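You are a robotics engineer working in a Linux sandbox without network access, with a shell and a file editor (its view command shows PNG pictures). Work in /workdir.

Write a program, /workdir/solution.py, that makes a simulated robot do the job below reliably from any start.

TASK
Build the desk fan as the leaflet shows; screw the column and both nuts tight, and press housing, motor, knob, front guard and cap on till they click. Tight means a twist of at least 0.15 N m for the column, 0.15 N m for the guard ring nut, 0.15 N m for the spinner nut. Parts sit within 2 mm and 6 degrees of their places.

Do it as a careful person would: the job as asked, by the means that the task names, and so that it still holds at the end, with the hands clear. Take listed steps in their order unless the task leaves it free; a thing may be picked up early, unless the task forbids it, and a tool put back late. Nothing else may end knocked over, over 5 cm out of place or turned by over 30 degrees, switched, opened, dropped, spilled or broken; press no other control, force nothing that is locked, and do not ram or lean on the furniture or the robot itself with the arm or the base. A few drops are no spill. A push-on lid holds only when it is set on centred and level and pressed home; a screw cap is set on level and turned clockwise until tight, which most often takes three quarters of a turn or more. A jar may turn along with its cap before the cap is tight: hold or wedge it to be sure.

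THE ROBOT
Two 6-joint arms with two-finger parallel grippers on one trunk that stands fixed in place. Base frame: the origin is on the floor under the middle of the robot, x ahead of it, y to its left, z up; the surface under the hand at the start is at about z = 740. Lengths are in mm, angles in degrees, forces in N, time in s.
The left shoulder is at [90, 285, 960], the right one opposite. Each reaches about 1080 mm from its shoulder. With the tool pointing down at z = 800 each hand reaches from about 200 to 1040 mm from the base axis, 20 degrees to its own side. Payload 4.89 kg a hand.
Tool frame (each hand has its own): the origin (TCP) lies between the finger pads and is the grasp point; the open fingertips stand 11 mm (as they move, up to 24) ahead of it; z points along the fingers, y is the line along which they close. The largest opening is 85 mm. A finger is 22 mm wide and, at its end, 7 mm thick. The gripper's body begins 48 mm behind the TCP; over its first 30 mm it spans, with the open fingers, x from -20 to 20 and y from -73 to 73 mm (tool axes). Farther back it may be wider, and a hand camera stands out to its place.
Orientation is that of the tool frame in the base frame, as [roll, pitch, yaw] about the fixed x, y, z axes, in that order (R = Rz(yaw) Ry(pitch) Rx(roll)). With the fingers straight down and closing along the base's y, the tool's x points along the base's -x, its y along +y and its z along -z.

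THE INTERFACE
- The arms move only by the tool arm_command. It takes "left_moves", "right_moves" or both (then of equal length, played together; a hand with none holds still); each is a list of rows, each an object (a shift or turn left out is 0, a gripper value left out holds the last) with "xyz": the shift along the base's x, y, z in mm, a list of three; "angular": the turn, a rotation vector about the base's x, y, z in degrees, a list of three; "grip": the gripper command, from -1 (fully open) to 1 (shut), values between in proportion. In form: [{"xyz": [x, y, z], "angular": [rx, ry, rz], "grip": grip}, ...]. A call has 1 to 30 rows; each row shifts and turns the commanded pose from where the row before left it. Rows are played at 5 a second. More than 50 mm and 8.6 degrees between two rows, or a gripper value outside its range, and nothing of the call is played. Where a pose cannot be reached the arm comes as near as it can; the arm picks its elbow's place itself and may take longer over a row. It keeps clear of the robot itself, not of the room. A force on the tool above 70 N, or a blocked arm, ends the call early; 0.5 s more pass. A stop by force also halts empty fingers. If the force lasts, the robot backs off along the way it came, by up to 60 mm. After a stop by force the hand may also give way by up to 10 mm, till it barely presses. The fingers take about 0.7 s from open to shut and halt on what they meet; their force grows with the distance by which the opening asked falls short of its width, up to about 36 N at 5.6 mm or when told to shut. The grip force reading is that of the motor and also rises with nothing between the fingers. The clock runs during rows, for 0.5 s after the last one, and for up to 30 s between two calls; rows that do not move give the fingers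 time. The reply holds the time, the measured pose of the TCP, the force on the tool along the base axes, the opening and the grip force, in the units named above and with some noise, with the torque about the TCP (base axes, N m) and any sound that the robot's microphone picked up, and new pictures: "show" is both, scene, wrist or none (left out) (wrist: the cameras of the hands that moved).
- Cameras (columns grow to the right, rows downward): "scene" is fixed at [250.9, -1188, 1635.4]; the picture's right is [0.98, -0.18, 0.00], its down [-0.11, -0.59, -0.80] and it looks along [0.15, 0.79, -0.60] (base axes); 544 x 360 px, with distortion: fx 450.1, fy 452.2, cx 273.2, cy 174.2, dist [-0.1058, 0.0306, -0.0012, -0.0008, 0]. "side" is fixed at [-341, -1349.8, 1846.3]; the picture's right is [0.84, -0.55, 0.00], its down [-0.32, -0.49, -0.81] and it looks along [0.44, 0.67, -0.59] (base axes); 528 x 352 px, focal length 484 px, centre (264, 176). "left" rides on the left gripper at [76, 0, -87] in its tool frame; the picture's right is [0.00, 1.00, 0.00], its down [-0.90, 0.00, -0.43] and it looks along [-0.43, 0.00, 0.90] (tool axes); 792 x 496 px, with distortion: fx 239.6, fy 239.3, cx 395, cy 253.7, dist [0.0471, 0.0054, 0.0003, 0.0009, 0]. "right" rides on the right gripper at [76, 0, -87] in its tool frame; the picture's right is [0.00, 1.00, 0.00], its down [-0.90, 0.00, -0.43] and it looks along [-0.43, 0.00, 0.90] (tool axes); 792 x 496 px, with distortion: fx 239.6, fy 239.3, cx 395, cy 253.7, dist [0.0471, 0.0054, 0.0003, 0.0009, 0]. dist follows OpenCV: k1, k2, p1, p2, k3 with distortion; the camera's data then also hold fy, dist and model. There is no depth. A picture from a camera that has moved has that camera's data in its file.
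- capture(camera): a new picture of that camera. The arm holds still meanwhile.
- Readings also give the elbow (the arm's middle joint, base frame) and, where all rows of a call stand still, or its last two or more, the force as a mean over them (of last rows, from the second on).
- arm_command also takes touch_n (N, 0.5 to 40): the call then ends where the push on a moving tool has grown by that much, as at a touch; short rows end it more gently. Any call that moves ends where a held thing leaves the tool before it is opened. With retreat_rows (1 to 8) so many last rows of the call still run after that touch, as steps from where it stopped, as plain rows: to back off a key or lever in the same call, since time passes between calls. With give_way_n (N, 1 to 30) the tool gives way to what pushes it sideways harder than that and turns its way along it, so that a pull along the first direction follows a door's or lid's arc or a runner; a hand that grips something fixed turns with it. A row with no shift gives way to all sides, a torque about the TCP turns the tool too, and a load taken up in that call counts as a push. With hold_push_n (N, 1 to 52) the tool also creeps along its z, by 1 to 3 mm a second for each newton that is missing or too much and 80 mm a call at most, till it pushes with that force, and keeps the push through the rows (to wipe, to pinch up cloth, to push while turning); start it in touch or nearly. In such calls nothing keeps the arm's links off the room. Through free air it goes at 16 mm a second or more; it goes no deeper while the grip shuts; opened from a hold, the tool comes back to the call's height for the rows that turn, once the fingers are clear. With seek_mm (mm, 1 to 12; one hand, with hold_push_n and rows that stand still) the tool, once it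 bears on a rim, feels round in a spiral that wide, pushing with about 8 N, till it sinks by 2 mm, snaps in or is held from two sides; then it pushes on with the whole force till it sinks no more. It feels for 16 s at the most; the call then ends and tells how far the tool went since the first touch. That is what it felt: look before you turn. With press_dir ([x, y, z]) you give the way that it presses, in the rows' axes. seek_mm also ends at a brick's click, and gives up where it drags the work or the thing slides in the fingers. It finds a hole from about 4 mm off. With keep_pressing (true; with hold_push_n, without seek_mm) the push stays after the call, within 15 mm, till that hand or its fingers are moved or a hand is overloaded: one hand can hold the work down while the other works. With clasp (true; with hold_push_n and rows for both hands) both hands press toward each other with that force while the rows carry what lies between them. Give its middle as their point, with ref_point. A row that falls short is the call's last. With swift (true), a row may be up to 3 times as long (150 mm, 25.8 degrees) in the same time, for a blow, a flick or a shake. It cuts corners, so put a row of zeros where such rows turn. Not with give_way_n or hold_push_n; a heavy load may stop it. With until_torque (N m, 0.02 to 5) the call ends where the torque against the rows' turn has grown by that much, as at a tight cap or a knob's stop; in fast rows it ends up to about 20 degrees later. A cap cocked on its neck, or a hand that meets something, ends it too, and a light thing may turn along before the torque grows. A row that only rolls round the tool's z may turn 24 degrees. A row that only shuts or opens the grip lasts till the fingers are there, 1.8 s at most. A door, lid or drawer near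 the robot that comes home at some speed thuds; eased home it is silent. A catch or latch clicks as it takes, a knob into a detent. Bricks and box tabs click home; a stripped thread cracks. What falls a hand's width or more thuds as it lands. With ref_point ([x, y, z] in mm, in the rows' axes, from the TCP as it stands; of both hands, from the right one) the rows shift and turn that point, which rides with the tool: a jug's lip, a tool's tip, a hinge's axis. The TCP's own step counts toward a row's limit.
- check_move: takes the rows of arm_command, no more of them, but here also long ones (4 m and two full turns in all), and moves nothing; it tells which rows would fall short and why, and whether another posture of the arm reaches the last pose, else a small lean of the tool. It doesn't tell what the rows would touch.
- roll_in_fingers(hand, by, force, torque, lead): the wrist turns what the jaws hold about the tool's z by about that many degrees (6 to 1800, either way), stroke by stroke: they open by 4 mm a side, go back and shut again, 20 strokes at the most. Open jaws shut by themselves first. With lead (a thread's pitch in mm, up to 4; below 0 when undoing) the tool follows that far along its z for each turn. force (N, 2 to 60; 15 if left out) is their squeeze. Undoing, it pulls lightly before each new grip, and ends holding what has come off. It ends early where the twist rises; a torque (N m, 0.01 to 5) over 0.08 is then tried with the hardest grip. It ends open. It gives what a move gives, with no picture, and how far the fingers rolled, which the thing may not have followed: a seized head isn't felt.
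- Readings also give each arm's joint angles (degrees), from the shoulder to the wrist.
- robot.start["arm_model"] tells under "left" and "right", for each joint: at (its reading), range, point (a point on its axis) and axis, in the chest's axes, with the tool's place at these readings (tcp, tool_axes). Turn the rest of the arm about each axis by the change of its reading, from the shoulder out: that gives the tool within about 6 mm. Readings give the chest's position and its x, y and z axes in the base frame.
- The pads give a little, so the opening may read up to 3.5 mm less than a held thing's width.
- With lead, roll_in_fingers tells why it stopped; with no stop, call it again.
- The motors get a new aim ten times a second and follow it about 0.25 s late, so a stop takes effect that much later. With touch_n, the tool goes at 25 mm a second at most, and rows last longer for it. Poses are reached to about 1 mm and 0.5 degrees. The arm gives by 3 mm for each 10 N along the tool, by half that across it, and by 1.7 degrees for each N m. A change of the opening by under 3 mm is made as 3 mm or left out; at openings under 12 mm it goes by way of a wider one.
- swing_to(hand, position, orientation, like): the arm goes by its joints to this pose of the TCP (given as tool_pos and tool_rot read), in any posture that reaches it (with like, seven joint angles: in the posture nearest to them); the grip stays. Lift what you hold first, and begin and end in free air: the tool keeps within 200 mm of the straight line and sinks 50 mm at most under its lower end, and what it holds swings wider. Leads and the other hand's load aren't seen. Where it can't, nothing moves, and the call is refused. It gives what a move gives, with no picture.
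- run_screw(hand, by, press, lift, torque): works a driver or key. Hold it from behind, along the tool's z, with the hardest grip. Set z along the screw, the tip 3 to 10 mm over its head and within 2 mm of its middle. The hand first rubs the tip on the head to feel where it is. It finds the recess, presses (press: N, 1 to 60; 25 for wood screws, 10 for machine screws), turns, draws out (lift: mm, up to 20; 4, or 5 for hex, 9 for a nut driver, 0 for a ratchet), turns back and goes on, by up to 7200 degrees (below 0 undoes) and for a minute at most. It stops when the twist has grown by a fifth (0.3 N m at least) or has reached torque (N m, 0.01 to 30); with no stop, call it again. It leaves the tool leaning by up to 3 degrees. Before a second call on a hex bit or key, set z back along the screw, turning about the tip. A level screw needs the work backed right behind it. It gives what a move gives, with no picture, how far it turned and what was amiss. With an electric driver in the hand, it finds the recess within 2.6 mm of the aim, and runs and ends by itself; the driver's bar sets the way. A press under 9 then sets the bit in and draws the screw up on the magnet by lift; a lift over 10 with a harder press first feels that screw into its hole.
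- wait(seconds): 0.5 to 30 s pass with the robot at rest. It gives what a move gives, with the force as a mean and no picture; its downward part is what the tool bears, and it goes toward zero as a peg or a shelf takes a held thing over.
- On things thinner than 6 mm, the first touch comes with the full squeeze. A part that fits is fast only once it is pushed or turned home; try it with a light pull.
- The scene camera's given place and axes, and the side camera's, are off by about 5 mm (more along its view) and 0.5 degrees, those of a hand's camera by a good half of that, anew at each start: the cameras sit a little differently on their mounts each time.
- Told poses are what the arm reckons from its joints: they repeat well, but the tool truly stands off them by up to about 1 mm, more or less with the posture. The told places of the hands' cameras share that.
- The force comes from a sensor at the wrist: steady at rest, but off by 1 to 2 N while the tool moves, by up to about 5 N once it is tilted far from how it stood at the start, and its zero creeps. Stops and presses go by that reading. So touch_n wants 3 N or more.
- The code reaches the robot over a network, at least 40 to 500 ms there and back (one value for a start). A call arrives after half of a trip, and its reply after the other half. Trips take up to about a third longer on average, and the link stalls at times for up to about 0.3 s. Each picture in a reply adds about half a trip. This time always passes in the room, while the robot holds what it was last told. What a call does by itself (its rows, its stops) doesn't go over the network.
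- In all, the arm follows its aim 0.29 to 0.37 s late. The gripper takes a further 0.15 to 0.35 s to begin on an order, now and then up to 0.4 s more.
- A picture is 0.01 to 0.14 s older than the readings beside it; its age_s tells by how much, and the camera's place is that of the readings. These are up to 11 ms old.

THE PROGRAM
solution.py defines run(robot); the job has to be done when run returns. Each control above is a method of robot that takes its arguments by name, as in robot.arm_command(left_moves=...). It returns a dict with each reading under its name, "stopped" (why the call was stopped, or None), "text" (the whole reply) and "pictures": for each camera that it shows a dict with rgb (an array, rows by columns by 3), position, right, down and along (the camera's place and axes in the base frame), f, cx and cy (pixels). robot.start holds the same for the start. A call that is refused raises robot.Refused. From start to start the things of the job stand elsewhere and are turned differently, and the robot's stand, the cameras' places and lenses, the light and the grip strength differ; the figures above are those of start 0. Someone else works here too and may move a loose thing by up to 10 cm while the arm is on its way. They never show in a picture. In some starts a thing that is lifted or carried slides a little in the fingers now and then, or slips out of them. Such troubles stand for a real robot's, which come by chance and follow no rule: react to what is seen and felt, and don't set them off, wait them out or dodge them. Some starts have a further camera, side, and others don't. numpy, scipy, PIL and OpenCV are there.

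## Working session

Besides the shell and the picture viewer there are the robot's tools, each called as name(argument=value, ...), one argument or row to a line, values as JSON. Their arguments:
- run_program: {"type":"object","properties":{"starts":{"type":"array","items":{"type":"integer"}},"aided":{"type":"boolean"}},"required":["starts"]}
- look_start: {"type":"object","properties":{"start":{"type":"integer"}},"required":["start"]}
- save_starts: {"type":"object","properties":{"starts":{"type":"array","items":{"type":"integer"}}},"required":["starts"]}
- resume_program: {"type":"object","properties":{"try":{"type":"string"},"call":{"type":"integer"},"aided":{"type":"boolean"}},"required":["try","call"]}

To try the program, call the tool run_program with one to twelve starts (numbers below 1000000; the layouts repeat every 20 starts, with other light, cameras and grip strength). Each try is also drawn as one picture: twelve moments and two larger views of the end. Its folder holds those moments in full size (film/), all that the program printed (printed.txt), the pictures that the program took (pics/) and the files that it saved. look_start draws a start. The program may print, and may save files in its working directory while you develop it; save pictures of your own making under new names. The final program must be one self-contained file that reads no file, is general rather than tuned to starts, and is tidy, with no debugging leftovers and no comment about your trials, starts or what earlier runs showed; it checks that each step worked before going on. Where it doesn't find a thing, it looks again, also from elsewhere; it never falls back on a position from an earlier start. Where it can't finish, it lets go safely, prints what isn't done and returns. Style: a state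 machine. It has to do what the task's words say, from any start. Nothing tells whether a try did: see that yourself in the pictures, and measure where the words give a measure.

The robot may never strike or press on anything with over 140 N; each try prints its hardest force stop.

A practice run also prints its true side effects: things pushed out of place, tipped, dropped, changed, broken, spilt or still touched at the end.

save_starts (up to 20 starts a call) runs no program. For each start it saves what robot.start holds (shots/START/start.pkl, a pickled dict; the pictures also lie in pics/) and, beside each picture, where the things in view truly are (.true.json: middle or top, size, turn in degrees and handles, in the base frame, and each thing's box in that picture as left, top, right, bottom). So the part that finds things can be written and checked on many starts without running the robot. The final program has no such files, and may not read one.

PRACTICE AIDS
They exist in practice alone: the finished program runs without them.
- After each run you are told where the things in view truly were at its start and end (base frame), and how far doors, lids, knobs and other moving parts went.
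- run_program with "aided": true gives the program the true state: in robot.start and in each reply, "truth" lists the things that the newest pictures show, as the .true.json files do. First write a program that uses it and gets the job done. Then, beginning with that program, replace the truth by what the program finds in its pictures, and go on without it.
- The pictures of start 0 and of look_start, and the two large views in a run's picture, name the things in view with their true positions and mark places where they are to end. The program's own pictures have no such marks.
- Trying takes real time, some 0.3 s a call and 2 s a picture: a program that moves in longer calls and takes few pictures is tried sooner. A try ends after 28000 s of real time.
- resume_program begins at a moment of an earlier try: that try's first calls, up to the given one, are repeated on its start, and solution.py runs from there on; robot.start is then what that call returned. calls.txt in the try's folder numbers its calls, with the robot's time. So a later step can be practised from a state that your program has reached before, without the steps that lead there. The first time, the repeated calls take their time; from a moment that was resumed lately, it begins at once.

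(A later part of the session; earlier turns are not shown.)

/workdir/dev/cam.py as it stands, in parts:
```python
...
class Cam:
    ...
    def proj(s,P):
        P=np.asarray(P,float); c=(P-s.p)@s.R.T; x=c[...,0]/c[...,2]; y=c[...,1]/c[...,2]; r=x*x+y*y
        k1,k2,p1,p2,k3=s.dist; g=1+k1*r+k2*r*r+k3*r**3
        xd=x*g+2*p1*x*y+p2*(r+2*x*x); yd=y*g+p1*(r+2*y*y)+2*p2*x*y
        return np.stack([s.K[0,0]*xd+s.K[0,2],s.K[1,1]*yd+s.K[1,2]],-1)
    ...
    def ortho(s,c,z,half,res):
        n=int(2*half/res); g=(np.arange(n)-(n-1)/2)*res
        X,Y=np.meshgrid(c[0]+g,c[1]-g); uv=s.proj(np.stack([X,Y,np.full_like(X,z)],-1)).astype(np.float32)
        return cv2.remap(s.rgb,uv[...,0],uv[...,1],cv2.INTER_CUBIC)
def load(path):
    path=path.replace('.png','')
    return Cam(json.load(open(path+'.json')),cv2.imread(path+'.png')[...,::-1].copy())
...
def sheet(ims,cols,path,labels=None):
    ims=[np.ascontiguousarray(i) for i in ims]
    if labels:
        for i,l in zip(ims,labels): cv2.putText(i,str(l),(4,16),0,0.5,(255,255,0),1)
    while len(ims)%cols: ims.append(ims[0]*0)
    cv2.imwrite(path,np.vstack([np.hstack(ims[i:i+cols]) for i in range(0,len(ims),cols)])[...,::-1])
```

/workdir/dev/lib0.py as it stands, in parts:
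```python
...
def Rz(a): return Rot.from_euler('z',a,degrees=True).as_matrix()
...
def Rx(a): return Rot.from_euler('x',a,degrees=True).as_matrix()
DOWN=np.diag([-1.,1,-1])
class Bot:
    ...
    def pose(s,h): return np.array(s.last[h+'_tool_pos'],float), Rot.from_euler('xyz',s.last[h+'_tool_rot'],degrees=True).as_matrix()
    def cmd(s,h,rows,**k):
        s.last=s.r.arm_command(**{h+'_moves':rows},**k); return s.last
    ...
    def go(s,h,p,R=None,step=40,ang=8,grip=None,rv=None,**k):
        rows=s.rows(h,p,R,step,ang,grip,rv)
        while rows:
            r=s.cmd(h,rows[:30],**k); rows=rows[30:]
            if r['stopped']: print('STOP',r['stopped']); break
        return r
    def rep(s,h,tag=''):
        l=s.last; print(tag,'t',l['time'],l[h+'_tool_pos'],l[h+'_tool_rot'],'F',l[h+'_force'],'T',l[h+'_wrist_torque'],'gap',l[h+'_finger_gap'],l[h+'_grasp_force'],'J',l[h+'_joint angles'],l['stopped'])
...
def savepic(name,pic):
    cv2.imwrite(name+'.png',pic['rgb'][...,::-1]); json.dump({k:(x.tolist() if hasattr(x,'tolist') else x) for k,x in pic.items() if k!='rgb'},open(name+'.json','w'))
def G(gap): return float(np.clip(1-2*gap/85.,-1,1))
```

```bash
cd /workdir; cut -c1-420 runs/004_start0/printed.txt | sed 's/ J \[[^]]*\]//; s/ T \[[^]]*\]//'; cat > /tmp/g.py <<'E'
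import sys,glob; sys.path.insert(0,'dev')
from cam import *
def plane(c,P,r,d,half,res,grid=10):
    n=int(2*half/res); g=(np.arange(n)-(n-1)/2)*res; X,Y=np.meshgrid(g,g)
    uv=c.proj(P+X[...,None]*r+Y[...,None]*d).astype(np.float32)
    im=cv2.remap(c.rgb,uv[...,0],uv[...,1],cv2.INTER_CUBIC)
    im=(255*(im/255.)**0.6).astype(np.uint8); o=im.copy()
    for k in np.arange(-(half//grid)*grid,half,grid):
        q=int(round(k/res+(n-1)/2)); col=(255,0,0) if k==0 else (0,255,255)
        cv2.line(o,(q,0),(q,n),col,1); cv2.line(o,(0,q),(n,q),col,1)
    return cv2.addWeighted(im,0.75,o,0.25,0)
if __name__=='__main__':
    P=np.array([500,-100,970.]); r=np.array([-1,-1,0])/2**.5
    sheet([plane(load(f'runs/004_start0/{n}'),P,r,np.array([0,0,-1.]),75,0.3) for n in ('grip85','grip56','grip28','grip16','grip0','gripside')],3,'/tmp/a.png')
E
python3 /tmp/g.py
```

```text
a t 2.9 [420.0, -499.4, 849.5] [179.9, 0.2, -180.0] F [0.5, -0.1, 0.4] gap 85.2 0.1 None
still t 3.8 [420.4, -499.3, 849.7] [180.0, 0.1, -180.0] F [0.4, -0.1, 0.5] gap 85.2 0.0 None
still t 4.6 [420.4, -499.3, 849.7] [180.0, 0.1, -180.0] F [0.0, 0.4, 0.5] gap 85.2 0.0 None
still t 5.5 [420.4, -499.3, 849.7] [180.0, 0.1, -180.0] F [0.0, 0.3, 0.3] gap 85.2 0.1 None
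dx.3 t 6.4 [420.4, -499.3, 849.7] [180.0, 0.1, -180.0] F [0.4, 0.1, 0.3] gap 85.2 0.1 None
dx.3 t 7.3 [420.4, -499.3, 849.7] [180.0, 0.1, -180.0] F [0.2, -0.1, 0.2] gap 85.2 0.1 None
dx.3 t 8.2 [421.2, -499.5, 849.4] [180.0, 0.1, -180.0] F [0.2, 0.1, 0.4] gap 85.2 0.0 None
dx.3 t 9.1 [421.1, -499.5, 849.5] [180.0, 0.1, -180.0] F [0.2, 0.4, 0.1] gap 85.2 0.0 None
wait t 10.7 [421.1, -499.5, 849.5] [180.0, 0.1, -180.0] F [0.0, 0.2, 0.1] gap 85.2 0.1 None
-40 t 11.5 [382.0, -500.0, 849.1] [180.0, 0.3, 180.0] F [0.2, -0.7, 0.1] gap 85.2 0.1 None
+40 t 12.4 [421.5, -499.8, 849.5] [-179.9, -0.1, -180.0] F [-0.2, 0.0, -0.4] gap 85.2 0.0 None
-40 still t 13.8 [381.8, -499.3, 849.2] [-179.9, 0.1, 180.0] F [0.6, 0.4, 0.3] gap 85.2 0.1 None
+40 still t 15.1 [421.3, -499.6, 849.6] [180.0, 0.1, 180.0] F [0.1, -0.3, 0.4] gap 85.2 0.1 None
gap85 t 17.3 [390.5, -489.6, 775.5] [180.0, 0.1, 180.0] F [0.2, -0.2, 0.0] gap 85.2 0.0 None
touch t 21.5 [390.4, -489.8, 751.1] [180.0, 0.1, 180.0] F [0.6, 0.0, 1.0] gap 85.2 0.1 stopped in row 18 (right hand): the force on the tool changed by as much as was asked; the commanded pose now lies on the row's line, as far along as the tool got
time: 21.5
left_tool_pos: [663.4, 416.0, 1054.0]
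left_tool_rot: [179.9, 0.0, -180.0]
left_force: [-0.1, 0.2, 0.3]
left_wrist_torque: [-0.02, -0.02, -0.01]
left_finger_gap: 85.2
left_grasp_force: 0.1
left_joint angles: [-12.4, 14.1, 0.0, 87.1, 101.2, 90.1, -12.5]
left_elbow: [163.1, 436.1, 1371.9]
right_tool_pos: [390.4, -489.8, 751.1]
right_tool_rot: [180.0, 0.1, 180.0]
right_force: [0.6, 0.0, 1.0]
right_wrist_torque: [0.0, 0.07, 0.01]
right_finger_gap: 85.2
right_grasp_force: 0.1
right_joint angles: [-35.3, 14.6, 0.0, 150.3, 164.9, 90.0, -35.3]
right_elbow: [151.0, -476.0, 1371.0]
right joints allow a turn about the tool's z of: [210.0, -140.0]
chest position: [0.0, 0.0, 959.9]
chest axes: [[1.0, 0.0, 0.0], [0.0, 1.0, 0.0], [0.0, 0.0, 1.0]]
stopped in row 18 (right hand): the force on the tool changed by as much as was asked; the commanded pose now lies on the row's line, as far along as the tool got
 still t 22.8 [390.4, -489.8, 751.1] [180.0, 0.1, 180.0] F [0.2, -0.5, 1.4] gap 85.2 0.4 None
 -2 t 24.1 [390.4, -489.9, 751.1] [180.0, 0.1, 180.0] F [-0.4, -0.6, 6.6] gap 85.2 1.0 None
 -2 t 25.4 [390.4, -489.9, 751.0] [180.0, 0.1, 180.0] F [-1.6, 0.0, 13.1] gap 85.6 0.7 None
 +14 t 26.7 [390.5, -489.8, 761.2] [180.0, 0.1, 180.0] F [0.3, -0.1, 0.0] gap 85.2 0.1 None
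gap70 t 28.0 [390.6, -489.9, 761.1] [180.0, 0.1, 180.0] F [0.2, 0.0, -0.4] gap 70.4 0.1 None
touch t 29.6 [390.5, -490.0, 756.7] [180.0, 0.1, 180.0] F [0.5, 0.1, 0.7] gap 70.4 0.1 stopped in row 5 (right hand): the force on the tool changed by as much as was asked; the commanded pose now lies on the row's line, as far along as the tool got
 still t 30.9 [390.5, -490.0, 756.6] [180.0, 0.1, 180.0] F [0.2, -0.1, 0.3] gap 70.4 0.0 None
 -2 t 32.2 [390.5, -490.1, 756.5] [180.0, 0.1, 180.0] F [-0.5, 0.2, 6.1] gap 70.4 1.5 None
 -2 t 34.1 [390.4, -490.0, 757.2] [180.0, 0.3, 180.0] F [1.4, 1.1, 15.6] gap 68.0 6.0 None
 +14 t 35.0 [390.3, -490.0, 766.6] [-180.0, 0.1, -180.0] F [-0.4, -0.4, 0.1] gap 66.4 0.1 stopped in row 3 (right hand): the held thing left the tool; the commanded pose is now the measured one
gap56 t 36.2 [390.4, -489.9, 766.8] [-180.0, 0.2, -180.0] F [0.1, -0.3, -0.1] gap 56.4 0.0 None
touch t 38.1 [390.3, -489.9, 759.9] [-180.0, 0.1, -180.0] F [0.6, -0.3, 0.5] gap 56.4 0.0 stopped in row 6 (right hand): the force on the tool changed by as much as was asked; the commanded pose now lies on the row's line, as far along as the tool got
 still t 39.4 [390.4, -489.9, 759.9] [-180.0, 0.2, -180.0] F [0.5, -0.2, 0.2] gap 56.4 0.1 None
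 -2 t 40.9 [390.4, -490.0, 759.8] [-180.0, 0.1, -180.0] F [-0.6, -0.1, 6.4] gap 56.8 0.5 None
 -2 t 42.7 [390.4, -490.2, 760.4] [-179.9, 0.1, -180.0] F [-1.7, 1.3, 15.0] gap 53.6 4.4 None
 +14 t 44.6 [389.9, -490.1, 770.5] [-179.9, 0.3, 180.0] F [0.6, -0.1, 0.3] gap 56.8 0.1 None
gap44 t 45.9 [389.9, -490.0, 770.5] [-179.9, 0.3, 180.0] F [0.5, -0.3, 0.2] gap 44.8 0.0 None
touch t 48.0 [390.1, -490.2, 762.3] [-179.9, 0.2, 180.0] F [0.3, 0.0, 1.0] gap 44.8 0.1 stopped in row 8 (right hand): the force on the tool changed by as much as was asked; the commanded pose now lies on the row's line, as far along as the tool got
 still t 49.3 [390.2, -490.2, 762.3] [-179.9, 0.3, 180.0] F [0.5, 0.1, 0.8] gap 44.8 0.0 None
 -2 t 50.5 [390.2, -490.2, 762.2] [-179.9, 0.2, 180.0] F [-0.6, 0.4, 6.5] gap 44.8 0.0 None
 -2 t 52.6 [390.3, -490.6, 762.1] [-180.0, 0.1, -180.0] F [-1.6, -0.3, 11.2] gap 44.8 1.0 None
 +14 t 53.9 [390.9, -489.8, 772.2] [-180.0, 0.1, -180.0] F [0.5, 0.1, 0.3] gap 44.4 0.0 None
gap28 t 55.2 [391.0, -489.9, 772.1] [-180.0, 0.1, -180.0] F [0.1, 0.2, 0.3] gap 28.4 0.0 None
touch t 57.3 [390.7, -490.2, 764.1] [-180.0, 0.1, -180.0] F [0.0, -0.4, 0.2] gap 28.4 0.1 stopped in row 8 (right hand): the force on the tool changed by as much as was asked; the commanded pose now lies on the row's line, as far along as the tool got
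 still t 58.5 [390.7, -490.2, 764.1] [-180.0, 0.1, -180.0] F [0.0, 0.1, 0.4] gap 28.4 0.1 None
 -2 t 59.8 [390.8, -490.3, 764.0] [-180.0, 0.1, -180.0] F [-0.9, 0.2, 6.0] gap 28.4 0.1 None
 -2 t 61.1 [390.8, -490.3, 764.0] [-180.0, 0.1, -180.0] F [-2.2, 0.4, 12.4] gap 28.8 1.0 None
 +14 t 62.4 [389.9, -490.1, 774.1] [-180.0, 0.1, -180.0] F [0.1, 0.4, -0.3] gap 28.4 0.0 None
gap16 t 63.7 [390.0, -490.2, 773.9] [-180.0, 0.1, -180.0] F [0.4, 0.2, -0.2] gap 16.4 0.0 None
touch t 66.0 [390.2, -490.2, 764.8] [-180.0, 0.1, -180.0] F [0.0, -0.2, 0.8] gap 16.4 0.0 stopped in row 9 (right hand): the force on the tool changed by as much as was asked; the commanded pose now lies on the row's line, as far along as the tool got
 still t 67.2 [390.1, -490.2, 764.8] [-180.0, 0.1, -180.0] F [-0.5, -0.2, 0.8] gap 16.4 0.1 None
 -2 t 68.5 [390.1, -490.2, 764.7] [-180.0, 0.1, -180.0] F [-1.1, 0.1, 6.8] gap 16.4 0.0 None
 -2 t 69.8 [390.1, -490.3, 764.7] [-180.0, 0.1, -180.0] F [-2.2, 1.2, 12.5] gap 16.4 0.0 None
 +14 t 71.1 [390.0, -490.2, 774.8] [-180.0, 0.1, -180.0] F [0.5, -0.1, 0.2] gap 16.4 0.0 None
gap8 t 72.4 [390.1, -490.3, 774.7] [-180.0, 0.1, -180.0] F [0.8, 0.2, 0.6] gap 8.8 0.0 None
touch t 74.7 [390.4, -490.4, 764.6] [-180.0, 0.1, -180.0] F [0.4, -0.4, 0.7] gap 8.8 0.1 stopped in row 9 (right hand): the force on the tool changed by as much as was asked; the commanded pose now lies on the row's line, as far along as the tool got
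 still t 76.0 [390.3, -490.4, 764.6] [-180.0, 0.1, -180.0] F [0.5, 0.3, 0.5] gap 8.8 0.1 None
 -2 t 77.3 [390.4, -490.4, 764.6] [-180.0, 0.1, -180.0] F [-0.9, 0.2, 7.0] gap 8.8 0.0 None
 -2 t 78.6 [390.4, -490.4, 764.5] [-180.0, 0.1, -180.0] F [-1.7, 1.3, 12.5] gap 8.8 0.0 None
 +14 t 79.8 [390.4, -490.2, 774.7] [-180.0, 0.1, -180.0] F [0.1, -0.1, -0.1] gap 8.8 0.1 None
gap0 t 81.1 [390.5, -490.3, 774.5] [-180.0, 0.1, -180.0] F [0.1, -0.2, -0.3] gap 0.0 28.7 None
touch t 83.6 [390.5, -490.5, 764.1] [-180.0, 0.1, -180.0] F [0.6, -0.2, 0.4] gap 0.0 29.0 stopped in row 9 (right hand): the force on the tool changed by as much as was asked; the commanded pose now lies on the row's line, as far along as the tool got
 still t 84.9 [390.5, -490.5, 764.1] [-180.0, 0.1, -180.0] F [0.3, 0.0, 0.4] gap 0.0 29.1 None
 -2 t 86.2 [390.5, -490.5, 764.1] [-180.0, 0.1, -180.0] F [-0.9, 0.2, 6.5] gap 0.0 28.9 None
 -2 t 87.6 [390.5, -490.5, 764.1] [-180.0, 0.1, -180.0] F [-2.1, 1.0, 12.8] gap 0.0 28.8 None
 +14 t 88.8 [390.3, -490.3, 774.6] [-180.0, 0.1, -180.0] F [0.1, 0.2, -0.3] gap 0.0 28.9 None
 t 96.5 [509.2, -2.1, 960.1] [-89.8, 0.2, -135.0] F [-2.7, -3.3, -2.1] gap 85.2 0.0 None
gap85 t 101.4 [500.8, -99.9, 950.7] [180.0, 0.2, 135.0] F [0.6, -0.2, 0.5] gap 85.2 0.1 None
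gap56 t 103.2 [500.8, -99.9, 950.7] [180.0, 0.2, 135.0] F [0.0, -0.4, 0.4] gap 56.4 0.1 None
gap44 t 104.8 [500.8, -99.9, 950.7] [180.0, 0.2, 135.0] F [0.4, -0.6, 0.4] gap 44.4 0.1 None
gap28 t 106.4 [500.8, -99.9, 950.7] [180.0, 0.2, 135.0] F [0.4, -0.3, 0.5] gap 28.4 0.1 None
gap16 t 108.0 [500.8, -99.9, 950.7] [180.0, 0.2, 135.0] F [0.4, -1.0, 0.2] gap 16.4 0.0 None
gap0 t 109.6 [500.8, -99.9, 950.7] [180.0, 0.2, 135.0] F [0.2, -0.5, 0.4] gap 0.0 25.9 None
dict_keys(['stopped', 'text', 'taken', 'truth', 'pictures'])
taken
 t 113.0 [499.8, -99.8, 949.6] [179.9, 0.0, -134.9] F [0.4, -0.5, -0.1] gap 0.0 26.0 None
{'stopped': None, 'text': 'right hand would fall short: row 1 (row 1: joint 3 at its end (1 is at the shoulder); short by 305.0 mm and 0.0 degrees; no clear posture reaches the last pose from here)', 'right hand would fall short': 'row 1 (row 1: joint 3 at its end (1 is at the shoulder); short by 305.0 mm and 0.0 degrees; no clear posture reaches the last pose from here)', 'truth': [{'name': 'desk fan base', 'centre'
```

View /tmp/a.png

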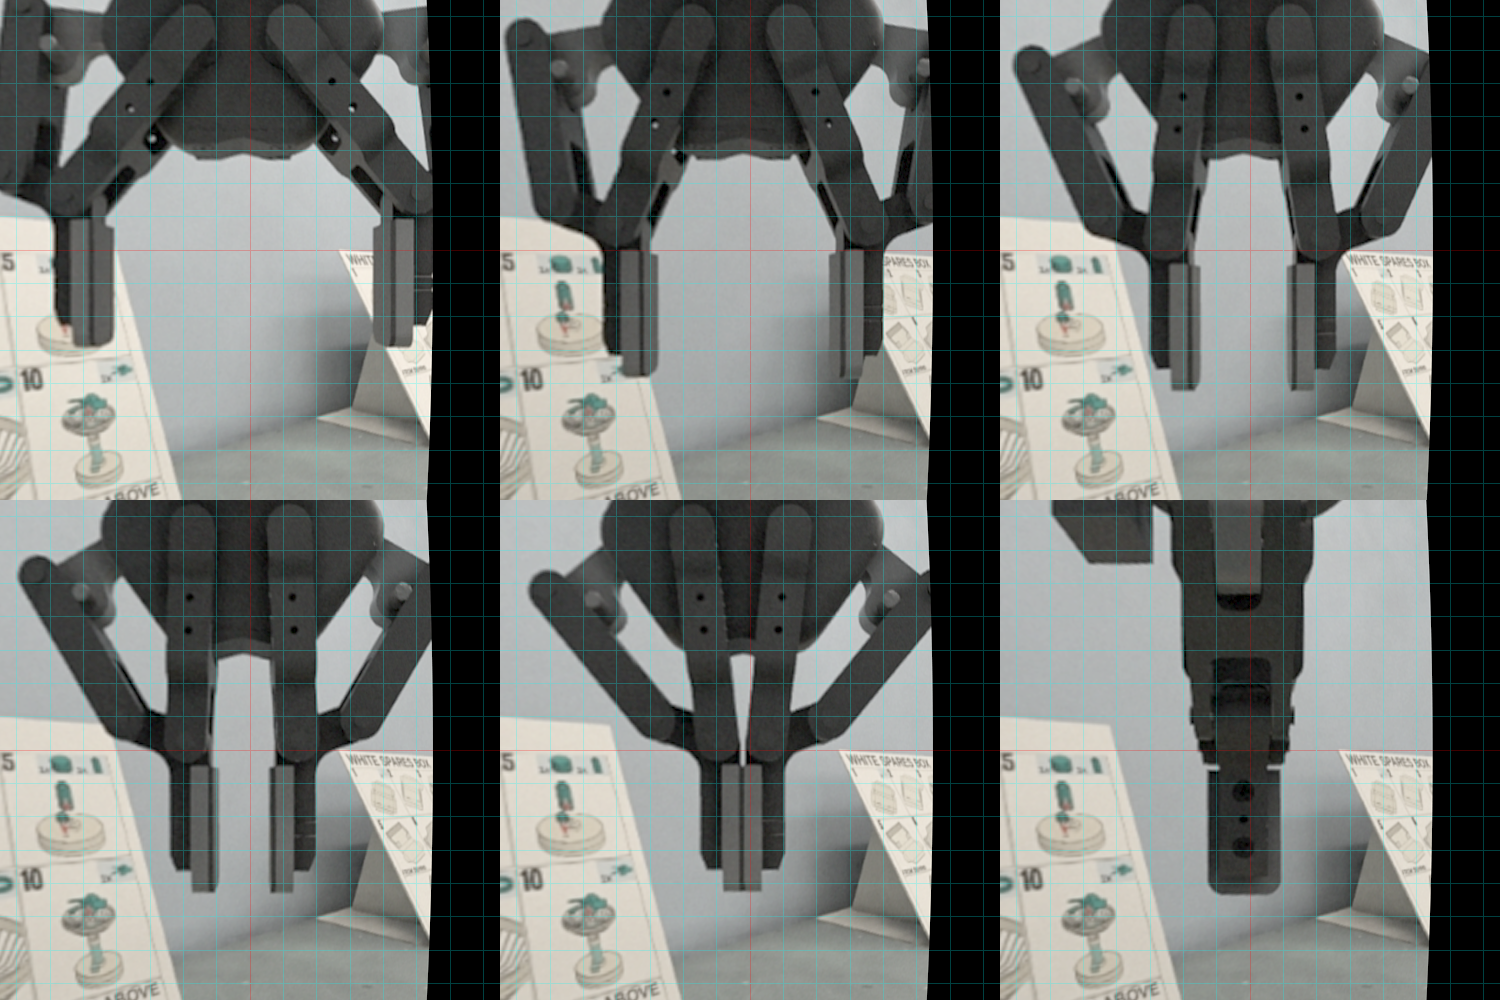

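```bash
cd /workdir; cat >> dev/lib0.py <<'E'
def tip(g): return float(np.interp(g,[0,8.8,16.4,28.4,44.8,56.4,70.4,85.2],[24.1,24.6,24.8,24.1,22.3,19.9,16.6,11.1]))
def wrap(a,m=360): return (a+m/2)%m-m/2
E
cat > dev/e4.py <<'E'
def run(robot):
    b=Bot(robot); T={}
    for t in robot.start['truth']: T[t['name']]=t
    def show(h,o,P,name,zc):
        s=1 if h=='right' else -1
        R=Rz(45*s)@Rx(-90*s)@DOWN
        def camto(cam,R): 
            b.go(o,cam-R@np.array([76,0,-87]),R,grip=-1); b.cmd(o,[{},{}])
        C=np.array([P[0],P[1],zc])
        camto(C-R[:,2]*D,R)
        for k,a in enumerate((-45*s,0,45*s)):
            b.go(h,P,Rz(a)@DOWN); b.cmd(h,[{},{}]); b.rep(h,name)
            savepic(f'{name}_s{k}',robot.capture(camera=o)['pictures'][o])
            json.dump([b.pose(h)[0].tolist(),b.pose(h)[1].tolist()],open(f'{name}_s{k}.pose','w'))
        savepic(f'{name}_own',robot.capture(camera=h)['pictures'][h])
        b.go(h,P+[0,0,70],Rz(-45*s)@DOWN); b.cmd(h,[{},{}]); savepic(f'{name}_u',robot.capture(camera=o)['pictures'][o])
        json.dump([b.pose(h)[0].tolist(),b.pose(h)[1].tolist()],open(f'{name}_u.pose','w'))
        camto(C-R[:,2]*(D+200)+[0,0,60],R)
    b.go('left',[500,450,1050])
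    for h,o,items in (('right','left',[('motor housing',34,12,125),('guard ring nut',49,10,125),('spinner nut',26,9,125),('speed knob',22,8,125),('hub cap',44,7,125),('propeller',30,7,150),('front guard',36,7,175),('base cover',40,7,160)]),):
        for name,w,depth,D in items:
            t=T[name]; c=np.array(t['centre'],float); top=t['foot_top_z'][1]
            if name=='propeller': c[:2]=[524,-201]
            z=top-depth+tip(w)
            if name=='base cover': b.go(o,[400,500,1050],DOWN)
            b.go(h,[c[0],c[1],900],DOWN,grip=G(w+14)); b.go(h,[c[0],c[1],z+20]); b.go(h,[c[0],c[1],z],step=5,touch_n=5); b.rep(h,'at '+name)
            b.cmd(h,[{'grip':1}]); b.rep(h,'shut'); p0=b.pose(h)[0]
            b.go(h,[c[0],c[1],900],step=25); b.last=robot.wait(seconds=1); b.rep(h,'lifted')
            P=np.array([480,-60,1000.]); b.go(h,P)
            show(h,o,P,name.replace(' ','_'),P[2]-(z-c[2]))
            if name=='base cover': b.go(o,[400,500,1050],DOWN)
            b.go(h,[c[0],c[1],900],DOWN); b.go(h,p0+[0,0,6]); b.go(h,p0-[0,0,3],step=2,touch_n=4); b.cmd(h,[{'grip':G(w+14)}]); b.go(h,[c[0],c[1],900])
E
cat dev/lib0.py dev/e4.py > solution.py
```

```text
(no output)
```

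run_program(
  starts=[0],
  aided=true,
)

```text
start 0: the program ran to its end; ended at 320 s after 235 calls; force stops 0; side effects: none; picture: runs/005_start0/film.png
truly, at the start (base frame, mm): desk fan base middle [450.0, -33.0, 769.0], turned -89.0 degrees; ballast weight middle [339.0, -62.0, 751.0], turned 157.0 degrees; ballast weight middle [302.0, 280.0, 751.0], turned 162.0 degrees; battery pack middle [628.0, 326.0, 751.0], turned -106.0 degrees; speed switch middle [350.0, 250.0, 759.0], turned -135.0 degrees; base cover middle [432.0, 127.0, 755.0], turned 163.0 degrees; rear guard middle [502.0, 337.0, 760.0], turned -94.0 degrees; propeller middle [522.0, -201.0, 752.0], turned 94.0 degrees; column middle [327.0, 384.0, 754.0], turned 167.0 degrees; speed knob middle [560.0, 62.0, 747.0], turned -107.0 degrees; motor housing middle [370.0, -206.0, 770.0], turned -90.0 degrees; desk fan motor middle [281.0, -158.0, 754.0], turned 111.0 degrees; guard ring nut middle [343.0, -291.0, 746.0], turned -89.0 degrees; spinner nut middle [303.0, -401.0, 749.0], turned -116.0 degrees; front guard middle [510.0, -405.0, 767.0], turned -61.0 degrees; hub cap middle [582.0, -58.0, 747.0], turned -85.0 degrees
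truly, at the end (base frame, mm): desk fan base middle [450.0, -33.0, 769.0], turned -89.0 degrees; ballast weight middle [339.0, -62.0, 751.0], turned 157.0 degrees; ballast weight middle [302.0, 280.0, 751.0], turned 162.0 degrees; battery pack middle [628.0, 326.0, 751.0], turned -106.0 degrees; speed switch middle [350.0, 250.0, 759.0], turned -135.0 degrees; base cover middle [433.0, 126.0, 755.0], turned 163.0 degrees; rear guard middle [502.0, 337.0, 760.0], turned -94.0 degrees; propeller middle [523.0, -201.0, 752.0], turned 94.0 degrees; column middle [327.0, 384.0, 754.0], turned 167.0 degrees; speed knob middle [583.0, 325.0, 751.0], turned 91.0 degrees; motor housing middle [369.0, -207.0, 770.0], turned -91.0 degrees; desk fan motor middle [281.0, -158.0, 754.0], turned 111.0 degrees; guard ring nut middle [343.0, -291.0, 746.0], turned -89.0 degrees; spinner nut middle [303.0, -401.0, 749.0], turned -116.0 degrees; front guard middle [511.0, -405.0, 767.0], turned -61.0 degrees; hub cap middle [582.0, -58.0, 747.0], turned -85.0 degrees
0 J [-15.3, 14.3, 0.0, 130.3, 144.2, 90.1, -15.2] None
shut t 238.8 [511.1, -405.0, 809.7] [-180.0, -0.4, 179.9] F [0.2, -0.2, 0.6] T [0.02, -0.01, -0.01] gap 37.6 35.8 J [-15.3, 14.3, 0.0, 130.2, 144.2, 90.1, -15.2] None
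lifted t 241.9 [508.8, -404.8, 900.6] [-180.0, -0.4, 179.9] F [0.1, -0.2, -0.5] T [0.04, 0.04, -0.03] gap 37.6 35.9 J [-15.3, 2.9, 0.0, 125.1, 127.6, 90.1, -15.3] None
front_guard t 249.5 [480.1, -60.0, 999.4] [-179.8, -0.1, 135.2] F [0.0, -0.2, -0.2] T [0.06, -0.01, -0.01] gap 37.6 36.1 J [26.6, 9.5, 0.0, 100.9, 110.3, 90.0, 71.3] None
front_guard t 252.7 [480.0, -60.2, 1001.1] [-180.0, 0.3, 179.8] F [-0.1, -0.4, -0.9] T [0.07, 0.0, -0.02] gap 37.6 35.5 J [26.7, 9.3, 0.0, 101.2, 110.8, 90.2, 26.9] None
front_guard t 255.8 [480.2, -59.7, 999.2] [179.8, 0.1, -135.0] F [0.2, -0.2, -0.3] T [0.04, 0.05, -0.02] gap 37.6 36.0 J [26.5, 9.5, 0.0, 101.1, 110.6, 89.8, -18.5] None
STOP stopped in row 5 (right hand): the force on the tool changed by as much as was asked; the commanded pose now lies on the row's line, as far along as the tool got
STOP stopped in row 13 (left hand): the arm was blocked (forearm on something outside); the commanded pose is now the measured one
at base cover t 280.5 [432.6, 127.2, 785.8] [179.9, 0.0, -180.0] F [-0.1, -0.2, 0.6] T [0.03, -0.02, -0.01] gap 54.4 0.0 J [44.0, 37.9, 0.0, 95.0, 133.0, 89.9, 44.0] None
shut t 282.5 [432.6, 127.0, 786.0] [179.9, 0.0, -180.0] F [-0.2, 0.4, 0.3] T [-0.04, -0.04, -0.01] gap 36.4 35.2 J [44.0, 37.9, 0.0, 95.1, 133.0, 90.0, 44.0] None
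lifted t 285.8 [431.3, 126.2, 900.7] [179.9, 0.0, -180.0] F [0.0, 0.1, -0.5] T [0.01, 0.01, -0.02] gap 36.4 35.6 J [44.1, 28.7, 0.0, 90.4, 119.1, 89.9, 44.0] None
base_cover t 295.0 [480.2, -60.0, 999.6] [180.0, -0.1, 135.2] F [0.3, 0.0, -0.1] T [0.0, 0.06, -0.02] gap 36.4 35.1 J [26.5, 9.4, 0.0, 101.1, 110.6, 89.9, 71.3] None
base_cover t 298.1 [480.0, -60.2, 1000.6] [-180.0, 0.0, 179.5] F [0.3, 0.4, -0.3] T [-0.06, 0.06, -0.01] gap 36.4 35.5 J [26.6, 9.4, 0.0, 101.0, 110.4, 90.0, 27.0] None
base_cover t 301.2 [480.3, -60.0, 1000.0] [-180.0, 0.1, -135.1] F [0.1, -0.3, -0.4] T [0.05, 0.03, -0.02] gap 36.4 35.3 J [26.5, 9.4, 0.0, 101.1, 110.6, 90.0, -18.4] None
STOP stopped in row 13 (left hand): the arm was blocked (forearm on something outside); the commanded pose is now the measured one
STOP stopped in row 5 (right hand): the force on the tool changed by as much as was asked; the commanded pose now lies on the row's line, as far along as the tool got
```

```bash
cd /workdir; cut -c1-250 runs/005_start0/printed.txt | sed 's/ J \[[^]]*\]//; s/ T \[[^]]*\]//' | grep -E '^(at|shut|lifted|STOP)'; cat > /tmp/h.py <<'E'
import sys,glob; sys.path.insert(0,'dev'); sys.path.insert(0,'/tmp')
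from cam import *
from g import plane
def v(n,dz,half,res,grid=10):
    P=np.array(json.load(open(f'runs/005_start0/{n}.pose'))[0]); c=load(f'runs/005_start0/{n}')
    a=P-c.p; a[2]=0; a/=np.linalg.norm(a); r=np.cross(a,[0,0,1])
    return plane(c,P-[0,0,dz],r,np.array([0,0,-1.]),half,res,grid)
ims=[v(f'motor_housing_{k}',40,40,0.18) for k in ('s0','s1','s2','u')]
for n in ('guard_ring_nut','spinner_nut','speed_knob','hub_cap'): ims+= [v(f'{n}_{k}',20,40,0.18) for k in ('s0','u')]
sheet(ims,4,'/tmp/a.png')
ims=[]
for n in ('propeller','front_guard','base_cover'): ims+= [v(f'{n}_{k}',40,90,0.3) for k in ('s0','u')]
sheet([ims[i] for i in (0,2,4,1,3,5)],3,'/tmp/b.png')
E
python3 /tmp/h.py
```

```text
at motor housing t 6.9 [370.1, -206.1, 811.6] [179.9, 0.1, -180.0] F [0.6, -0.5, 0.5] gap 48.0 0.1 None
shut t 8.8 [370.1, -206.1, 811.8] [179.9, 0.1, -180.0] F [0.4, -0.2, 0.8] gap 36.0 36.1 None
lifted t 11.8 [369.5, -206.2, 899.8] [179.9, 0.1, -180.0] F [0.3, -0.3, -0.9] gap 36.0 36.3 None
STOP stopped in row 5 (right hand): the force on the tool changed by as much as was asked; the commanded pose now lies on the row's line, as far along as the tool got
at guard ring nut t 46.2 [343.2, -290.9, 764.9] [-180.0, -0.3, -179.8] F [0.5, -0.1, 0.4] gap 62.8 0.1 None
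shut t 48.3 [343.3, -290.9, 764.7] [-180.0, -0.3, -179.8] F [1.0, -0.4, 2.2] gap 48.8 35.4 None
lifted t 51.8 [342.4, -291.0, 899.7] [180.0, -0.3, -179.8] F [0.4, -0.2, -0.3] gap 48.8 35.8 None
STOP stopped in row 5 (right hand): the force on the tool changed by as much as was asked; the commanded pose now lies on the row's line, as far along as the tool got
at spinner nut t 84.4 [303.4, -401.1, 829.9] [179.9, -0.2, 179.9] F [0.2, 0.2, 0.8] gap 40.0 0.2 None
shut t 85.7 [303.4, -401.1, 829.9] [179.9, -0.2, 179.9] F [0.0, 0.0, 0.9] gap 0.0 29.1 None
lifted t 88.5 [302.6, -400.6, 900.2] [179.9, -0.2, 179.9] F [-0.5, 0.1, 0.6] gap 0.0 29.3 None
at speed knob t 124.8 [559.9, 62.0, 771.4] [-179.8, -0.1, -180.0] F [0.3, -0.4, 0.4] gap 36.0 0.0 None
shut t 126.1 [560.1, 62.1, 770.4] [-179.8, -0.1, 179.9] F [0.4, -0.4, -0.1] gap 21.6 35.6 None
lifted t 129.6 [560.0, 62.7, 900.7] [-179.8, -0.1, 179.9] F [0.3, 0.0, 0.2] gap 21.6 35.5 None
STOP stopped in row 12 (right hand): the held thing left the tool; the commanded pose is now the measured one
at hub cap t 161.7 [582.7, -58.1, 768.8] [180.0, -0.2, -179.9] F [0.0, -0.3, 0.5] gap 58.0 0.1 None
shut t 163.6 [582.6, -58.2, 769.0] [180.0, -0.2, -179.9] F [0.3, -0.4, 0.3] gap 44.0 35.4 None
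lifted t 167.0 [581.9, -58.3, 899.2] [180.0, -0.2, -179.9] F [0.0, 0.0, -0.5] gap 44.0 35.2 None
STOP stopped in row 5 (right hand): the force on the tool changed by as much as was asked; the commanded pose now lies on the row's line, as far along as the tool got
at propeller t 199.9 [524.0, -201.1, 780.8] [179.9, -0.1, -179.7] F [0.0, -0.2, 0.6] gap 44.0 0.1 None
shut t 201.8 [524.1, -201.2, 781.0] [179.9, 0.0, -179.7] F [0.1, 0.0, 0.8] gap 32.0 35.4 None
lifted t 205.0 [523.8, -200.9, 900.3] [179.9, 0.0, -179.7] F [0.1, -0.4, -0.3] gap 32.0 35.7 None
STOP stopped in row 5 (right hand): the force on the tool changed by as much as was asked; the commanded pose now lies on the row's line, as far along as the tool got
at front guard t 237.0 [510.9, -405.0, 809.7] [-180.0, -0.4, 179.9] F [0.5, -0.3, 0.4] gap 50.8 0.0 None
shut t 238.8 [511.1, -405.0, 809.7] [-180.0, -0.4, 179.9] F [0.2, -0.2, 0.6] gap 37.6 35.8 None
lifted t 241.9 [508.8, -404.8, 900.6] [-180.0, -0.4, 179.9] F [0.1, -0.2, -0.5] gap 37.6 35.9 None
STOP stopped in row 5 (right hand): the force on the tool changed by as much as was asked; the commanded pose now lies on the row's line, as far along as the tool got
STOP stopped in row 13 (left hand): the arm was blocked (forearm on something outside); the commanded pose is now the measured one
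at base cover t 280.5 [432.6, 127.2, 785.8] [179.9, 0.0, -180.0] F [-0.1, -0.2, 0.6] gap 54.4 0.0 None
shut t 282.5 [432.6, 127.0, 786.0] [179.9, 0.0, -180.0] F [-0.2, 0.4, 0.3] gap 36.4 35.2 None
lifted t 285.8 [431.3, 126.2, 900.7] [179.9, 0.0, -180.0] F [0.0, 0.1, -0.5] gap 36.4 35.6 None
STOP stopped in row 13 (left hand): the arm was blocked (forearm on something outside); the commanded pose is now the measured one
STOP stopped in row 5 (right hand): the force on the tool changed by as much as was asked; the commanded pose now lies on the row's line, as far along as the tool got
```

View /tmp/a.png

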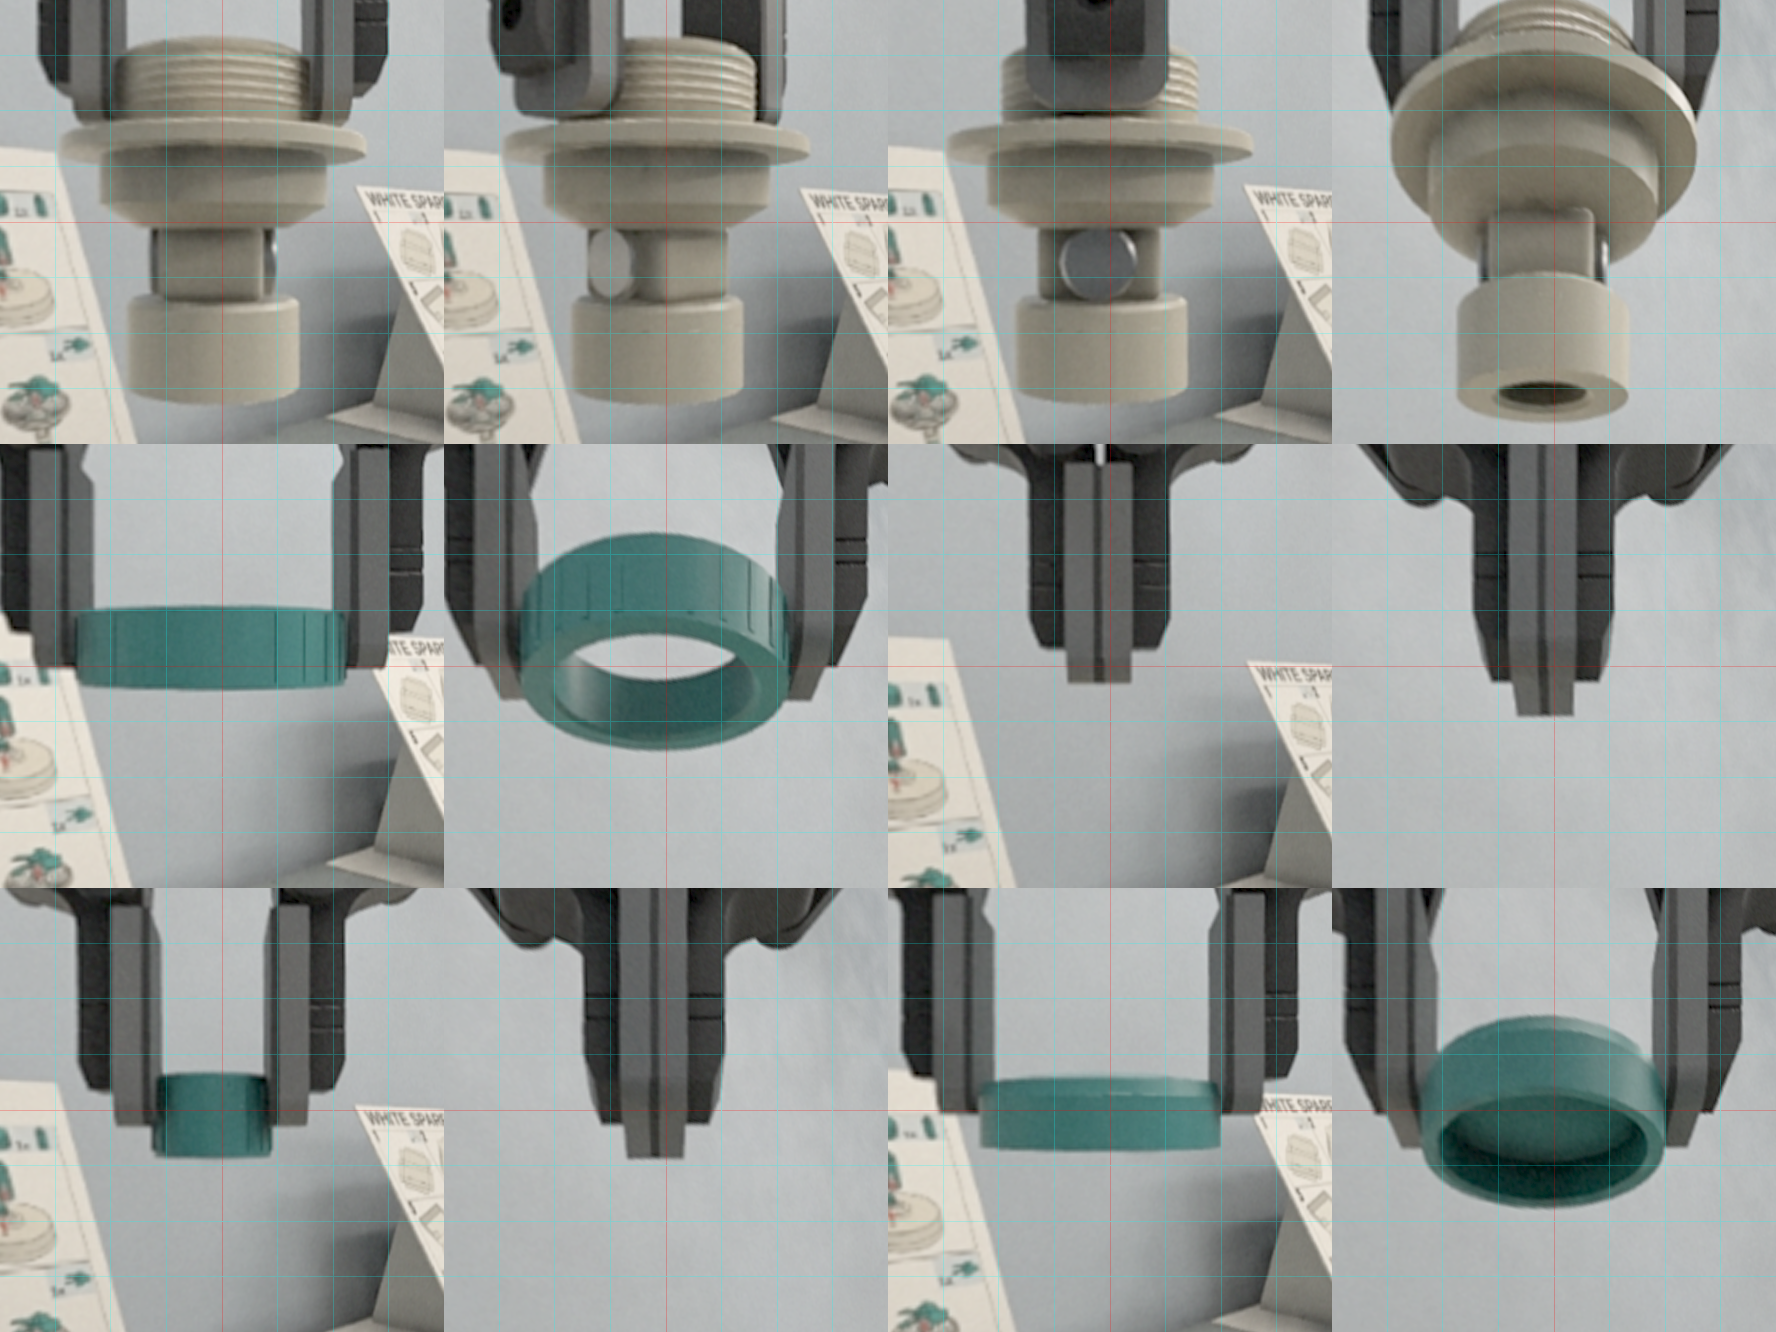

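View /tmp/b.png

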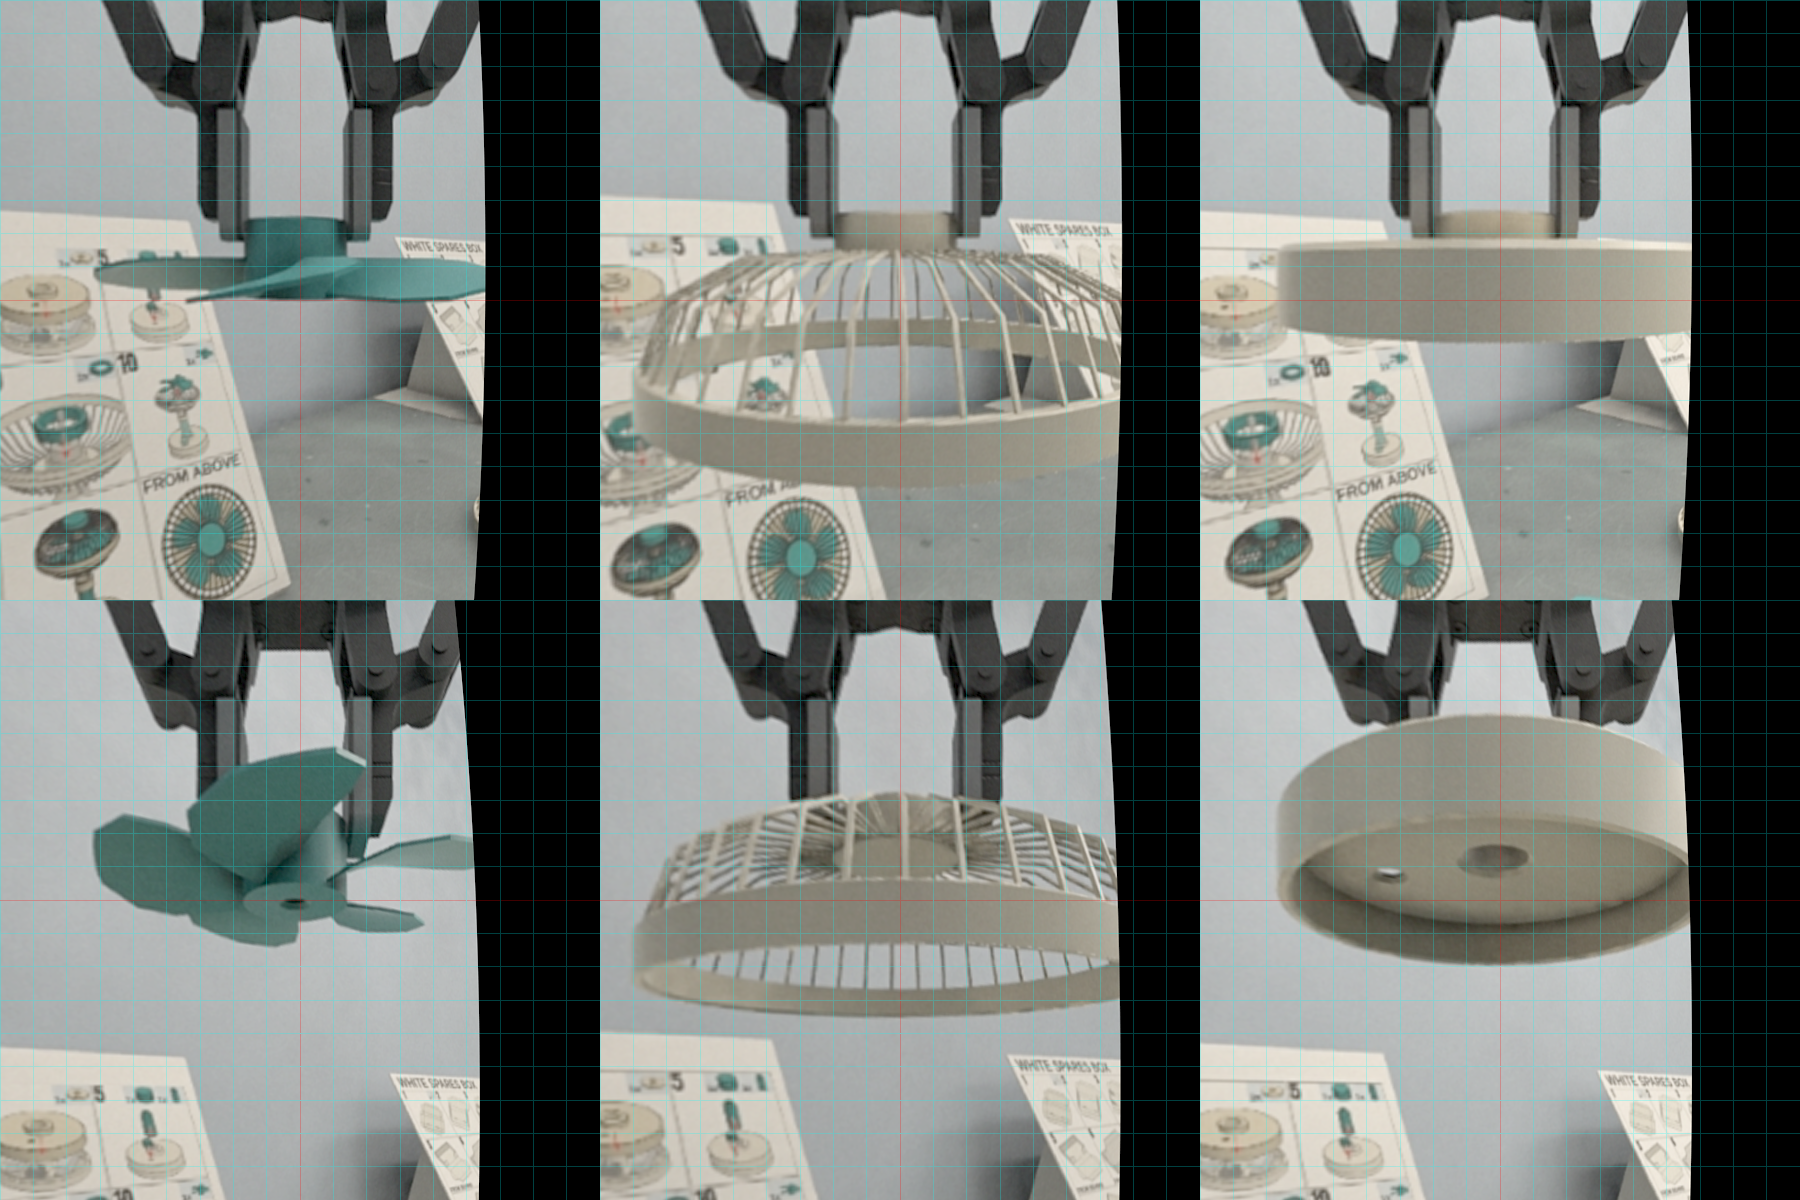

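```bash
cd /workdir; grep -E 'spinner|knob' runs/005_start0/printed.txt | cut -c1-220; cat > /tmp/r.py <<'E'
import sys,glob; sys.path.insert(0,'dev'); sys.path.insert(0,'/tmp')
from cam import *
ims=[]
for s in (0,15,16,11,9,7):
    d=pickle.load(open(f'shots/{s}/start.pkl','rb'))
    row=[]
    for k in ('left','scene'):
        c=Cam(d['pictures'][k]); im=c.ortho((650,150),740,650,2.6).copy()
        for q in range(0,1400,100):
            x=int((q-0)/2.6); cv2.line(im,(x,0),(x,500),(255,255,0) if q%500==0 else (0,160,160),1)
        for q in range(-500,800,100):
            y=int((800-q)/2.6); cv2.line(im,(0,y),(500,y),(255,255,0) if q%500==0 else (0,160,160),1)
        ims.append(im)
sheet(ims,4,'/tmp/a.png',[0,0,15,15,16,16,11,11,9,9,7,7])
E
python3 /tmp/r.py
```

```text
at spinner nut t 84.4 [303.4, -401.1, 829.9] [179.9, -0.2, 179.9] F [0.2, 0.2, 0.8] T [-0.02, 0.04, 0.0] gap 40.0 0.2 J [-28.8, -24.1, 0.0, 158.8, 134.5, 90.0, -28.7] None
spinner_nut t 96.6 [479.7, -60.2, 1000.6] [180.0, 0.0, 135.2] F [-0.1, -0.1, -0.1] T [0.04, -0.01, -0.02] gap 0.0 28.7 J [26.6, 9.3, 0.0, 101.1, 110.5, 90.0, 71.4] None
spinner_nut t 99.7 [480.7, -60.4, 1000.0] [179.9, 0.1, 179.6] F [-0.1, -0.2, 0.9] T [0.03, 0.0, -0.01] gap 0.0 28.4 J [26.5, 9.4, 0.0, 101.2, 110.7, 90.0, 26.9] None
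spinner_nut t 102.9 [480.0, -60.1, 1000.3] [-179.7, -0.2, -134.8] F [0.4, 0.3, 0.0] T [-0.04, 0.06, -0.01] gap 0.0 28.7 J [26.7, 9.5, 0.0, 100.9, 110.4, 90.3, -18.5] None
at speed knob t 124.8 [559.9, 62.0, 771.4] [-179.8, -0.1, -180.0] F [0.3, -0.4, 0.4] T [0.07, 0.06, -0.01] gap 36.0 0.0 J [32.9, 42.7, 0.0, 88.6, 131.1, 90.2, 32.9] None
speed_knob t 136.5 [480.0, -60.1, 999.8] [-179.9, 0.2, 135.2] F [0.4, 0.0, -0.1] T [0.01, 0.07, 0.0] gap 21.6 35.9 J [26.7, 9.5, 0.0, 101.0, 110.5, 90.3, 71.5] None
speed_knob t 139.6 [480.0, -60.0, 999.9] [179.7, 0.0, 179.8] F [0.6, -0.7, 0.5] T [0.11, 0.09, -0.01] gap 21.6 35.8 J [26.5, 9.3, 0.0, 101.2, 110.7, 89.7, 26.6] None
speed_knob t 142.7 [480.0, -60.0, 1000.0] [-179.9, -0.1, -135.1] F [0.0, 0.3, 0.3] T [-0.04, 0.01, -0.01] gap 21.6 35.7 J [26.6, 9.4, 0.0, 101.0, 110.4, 90.1, -18.3] None
```

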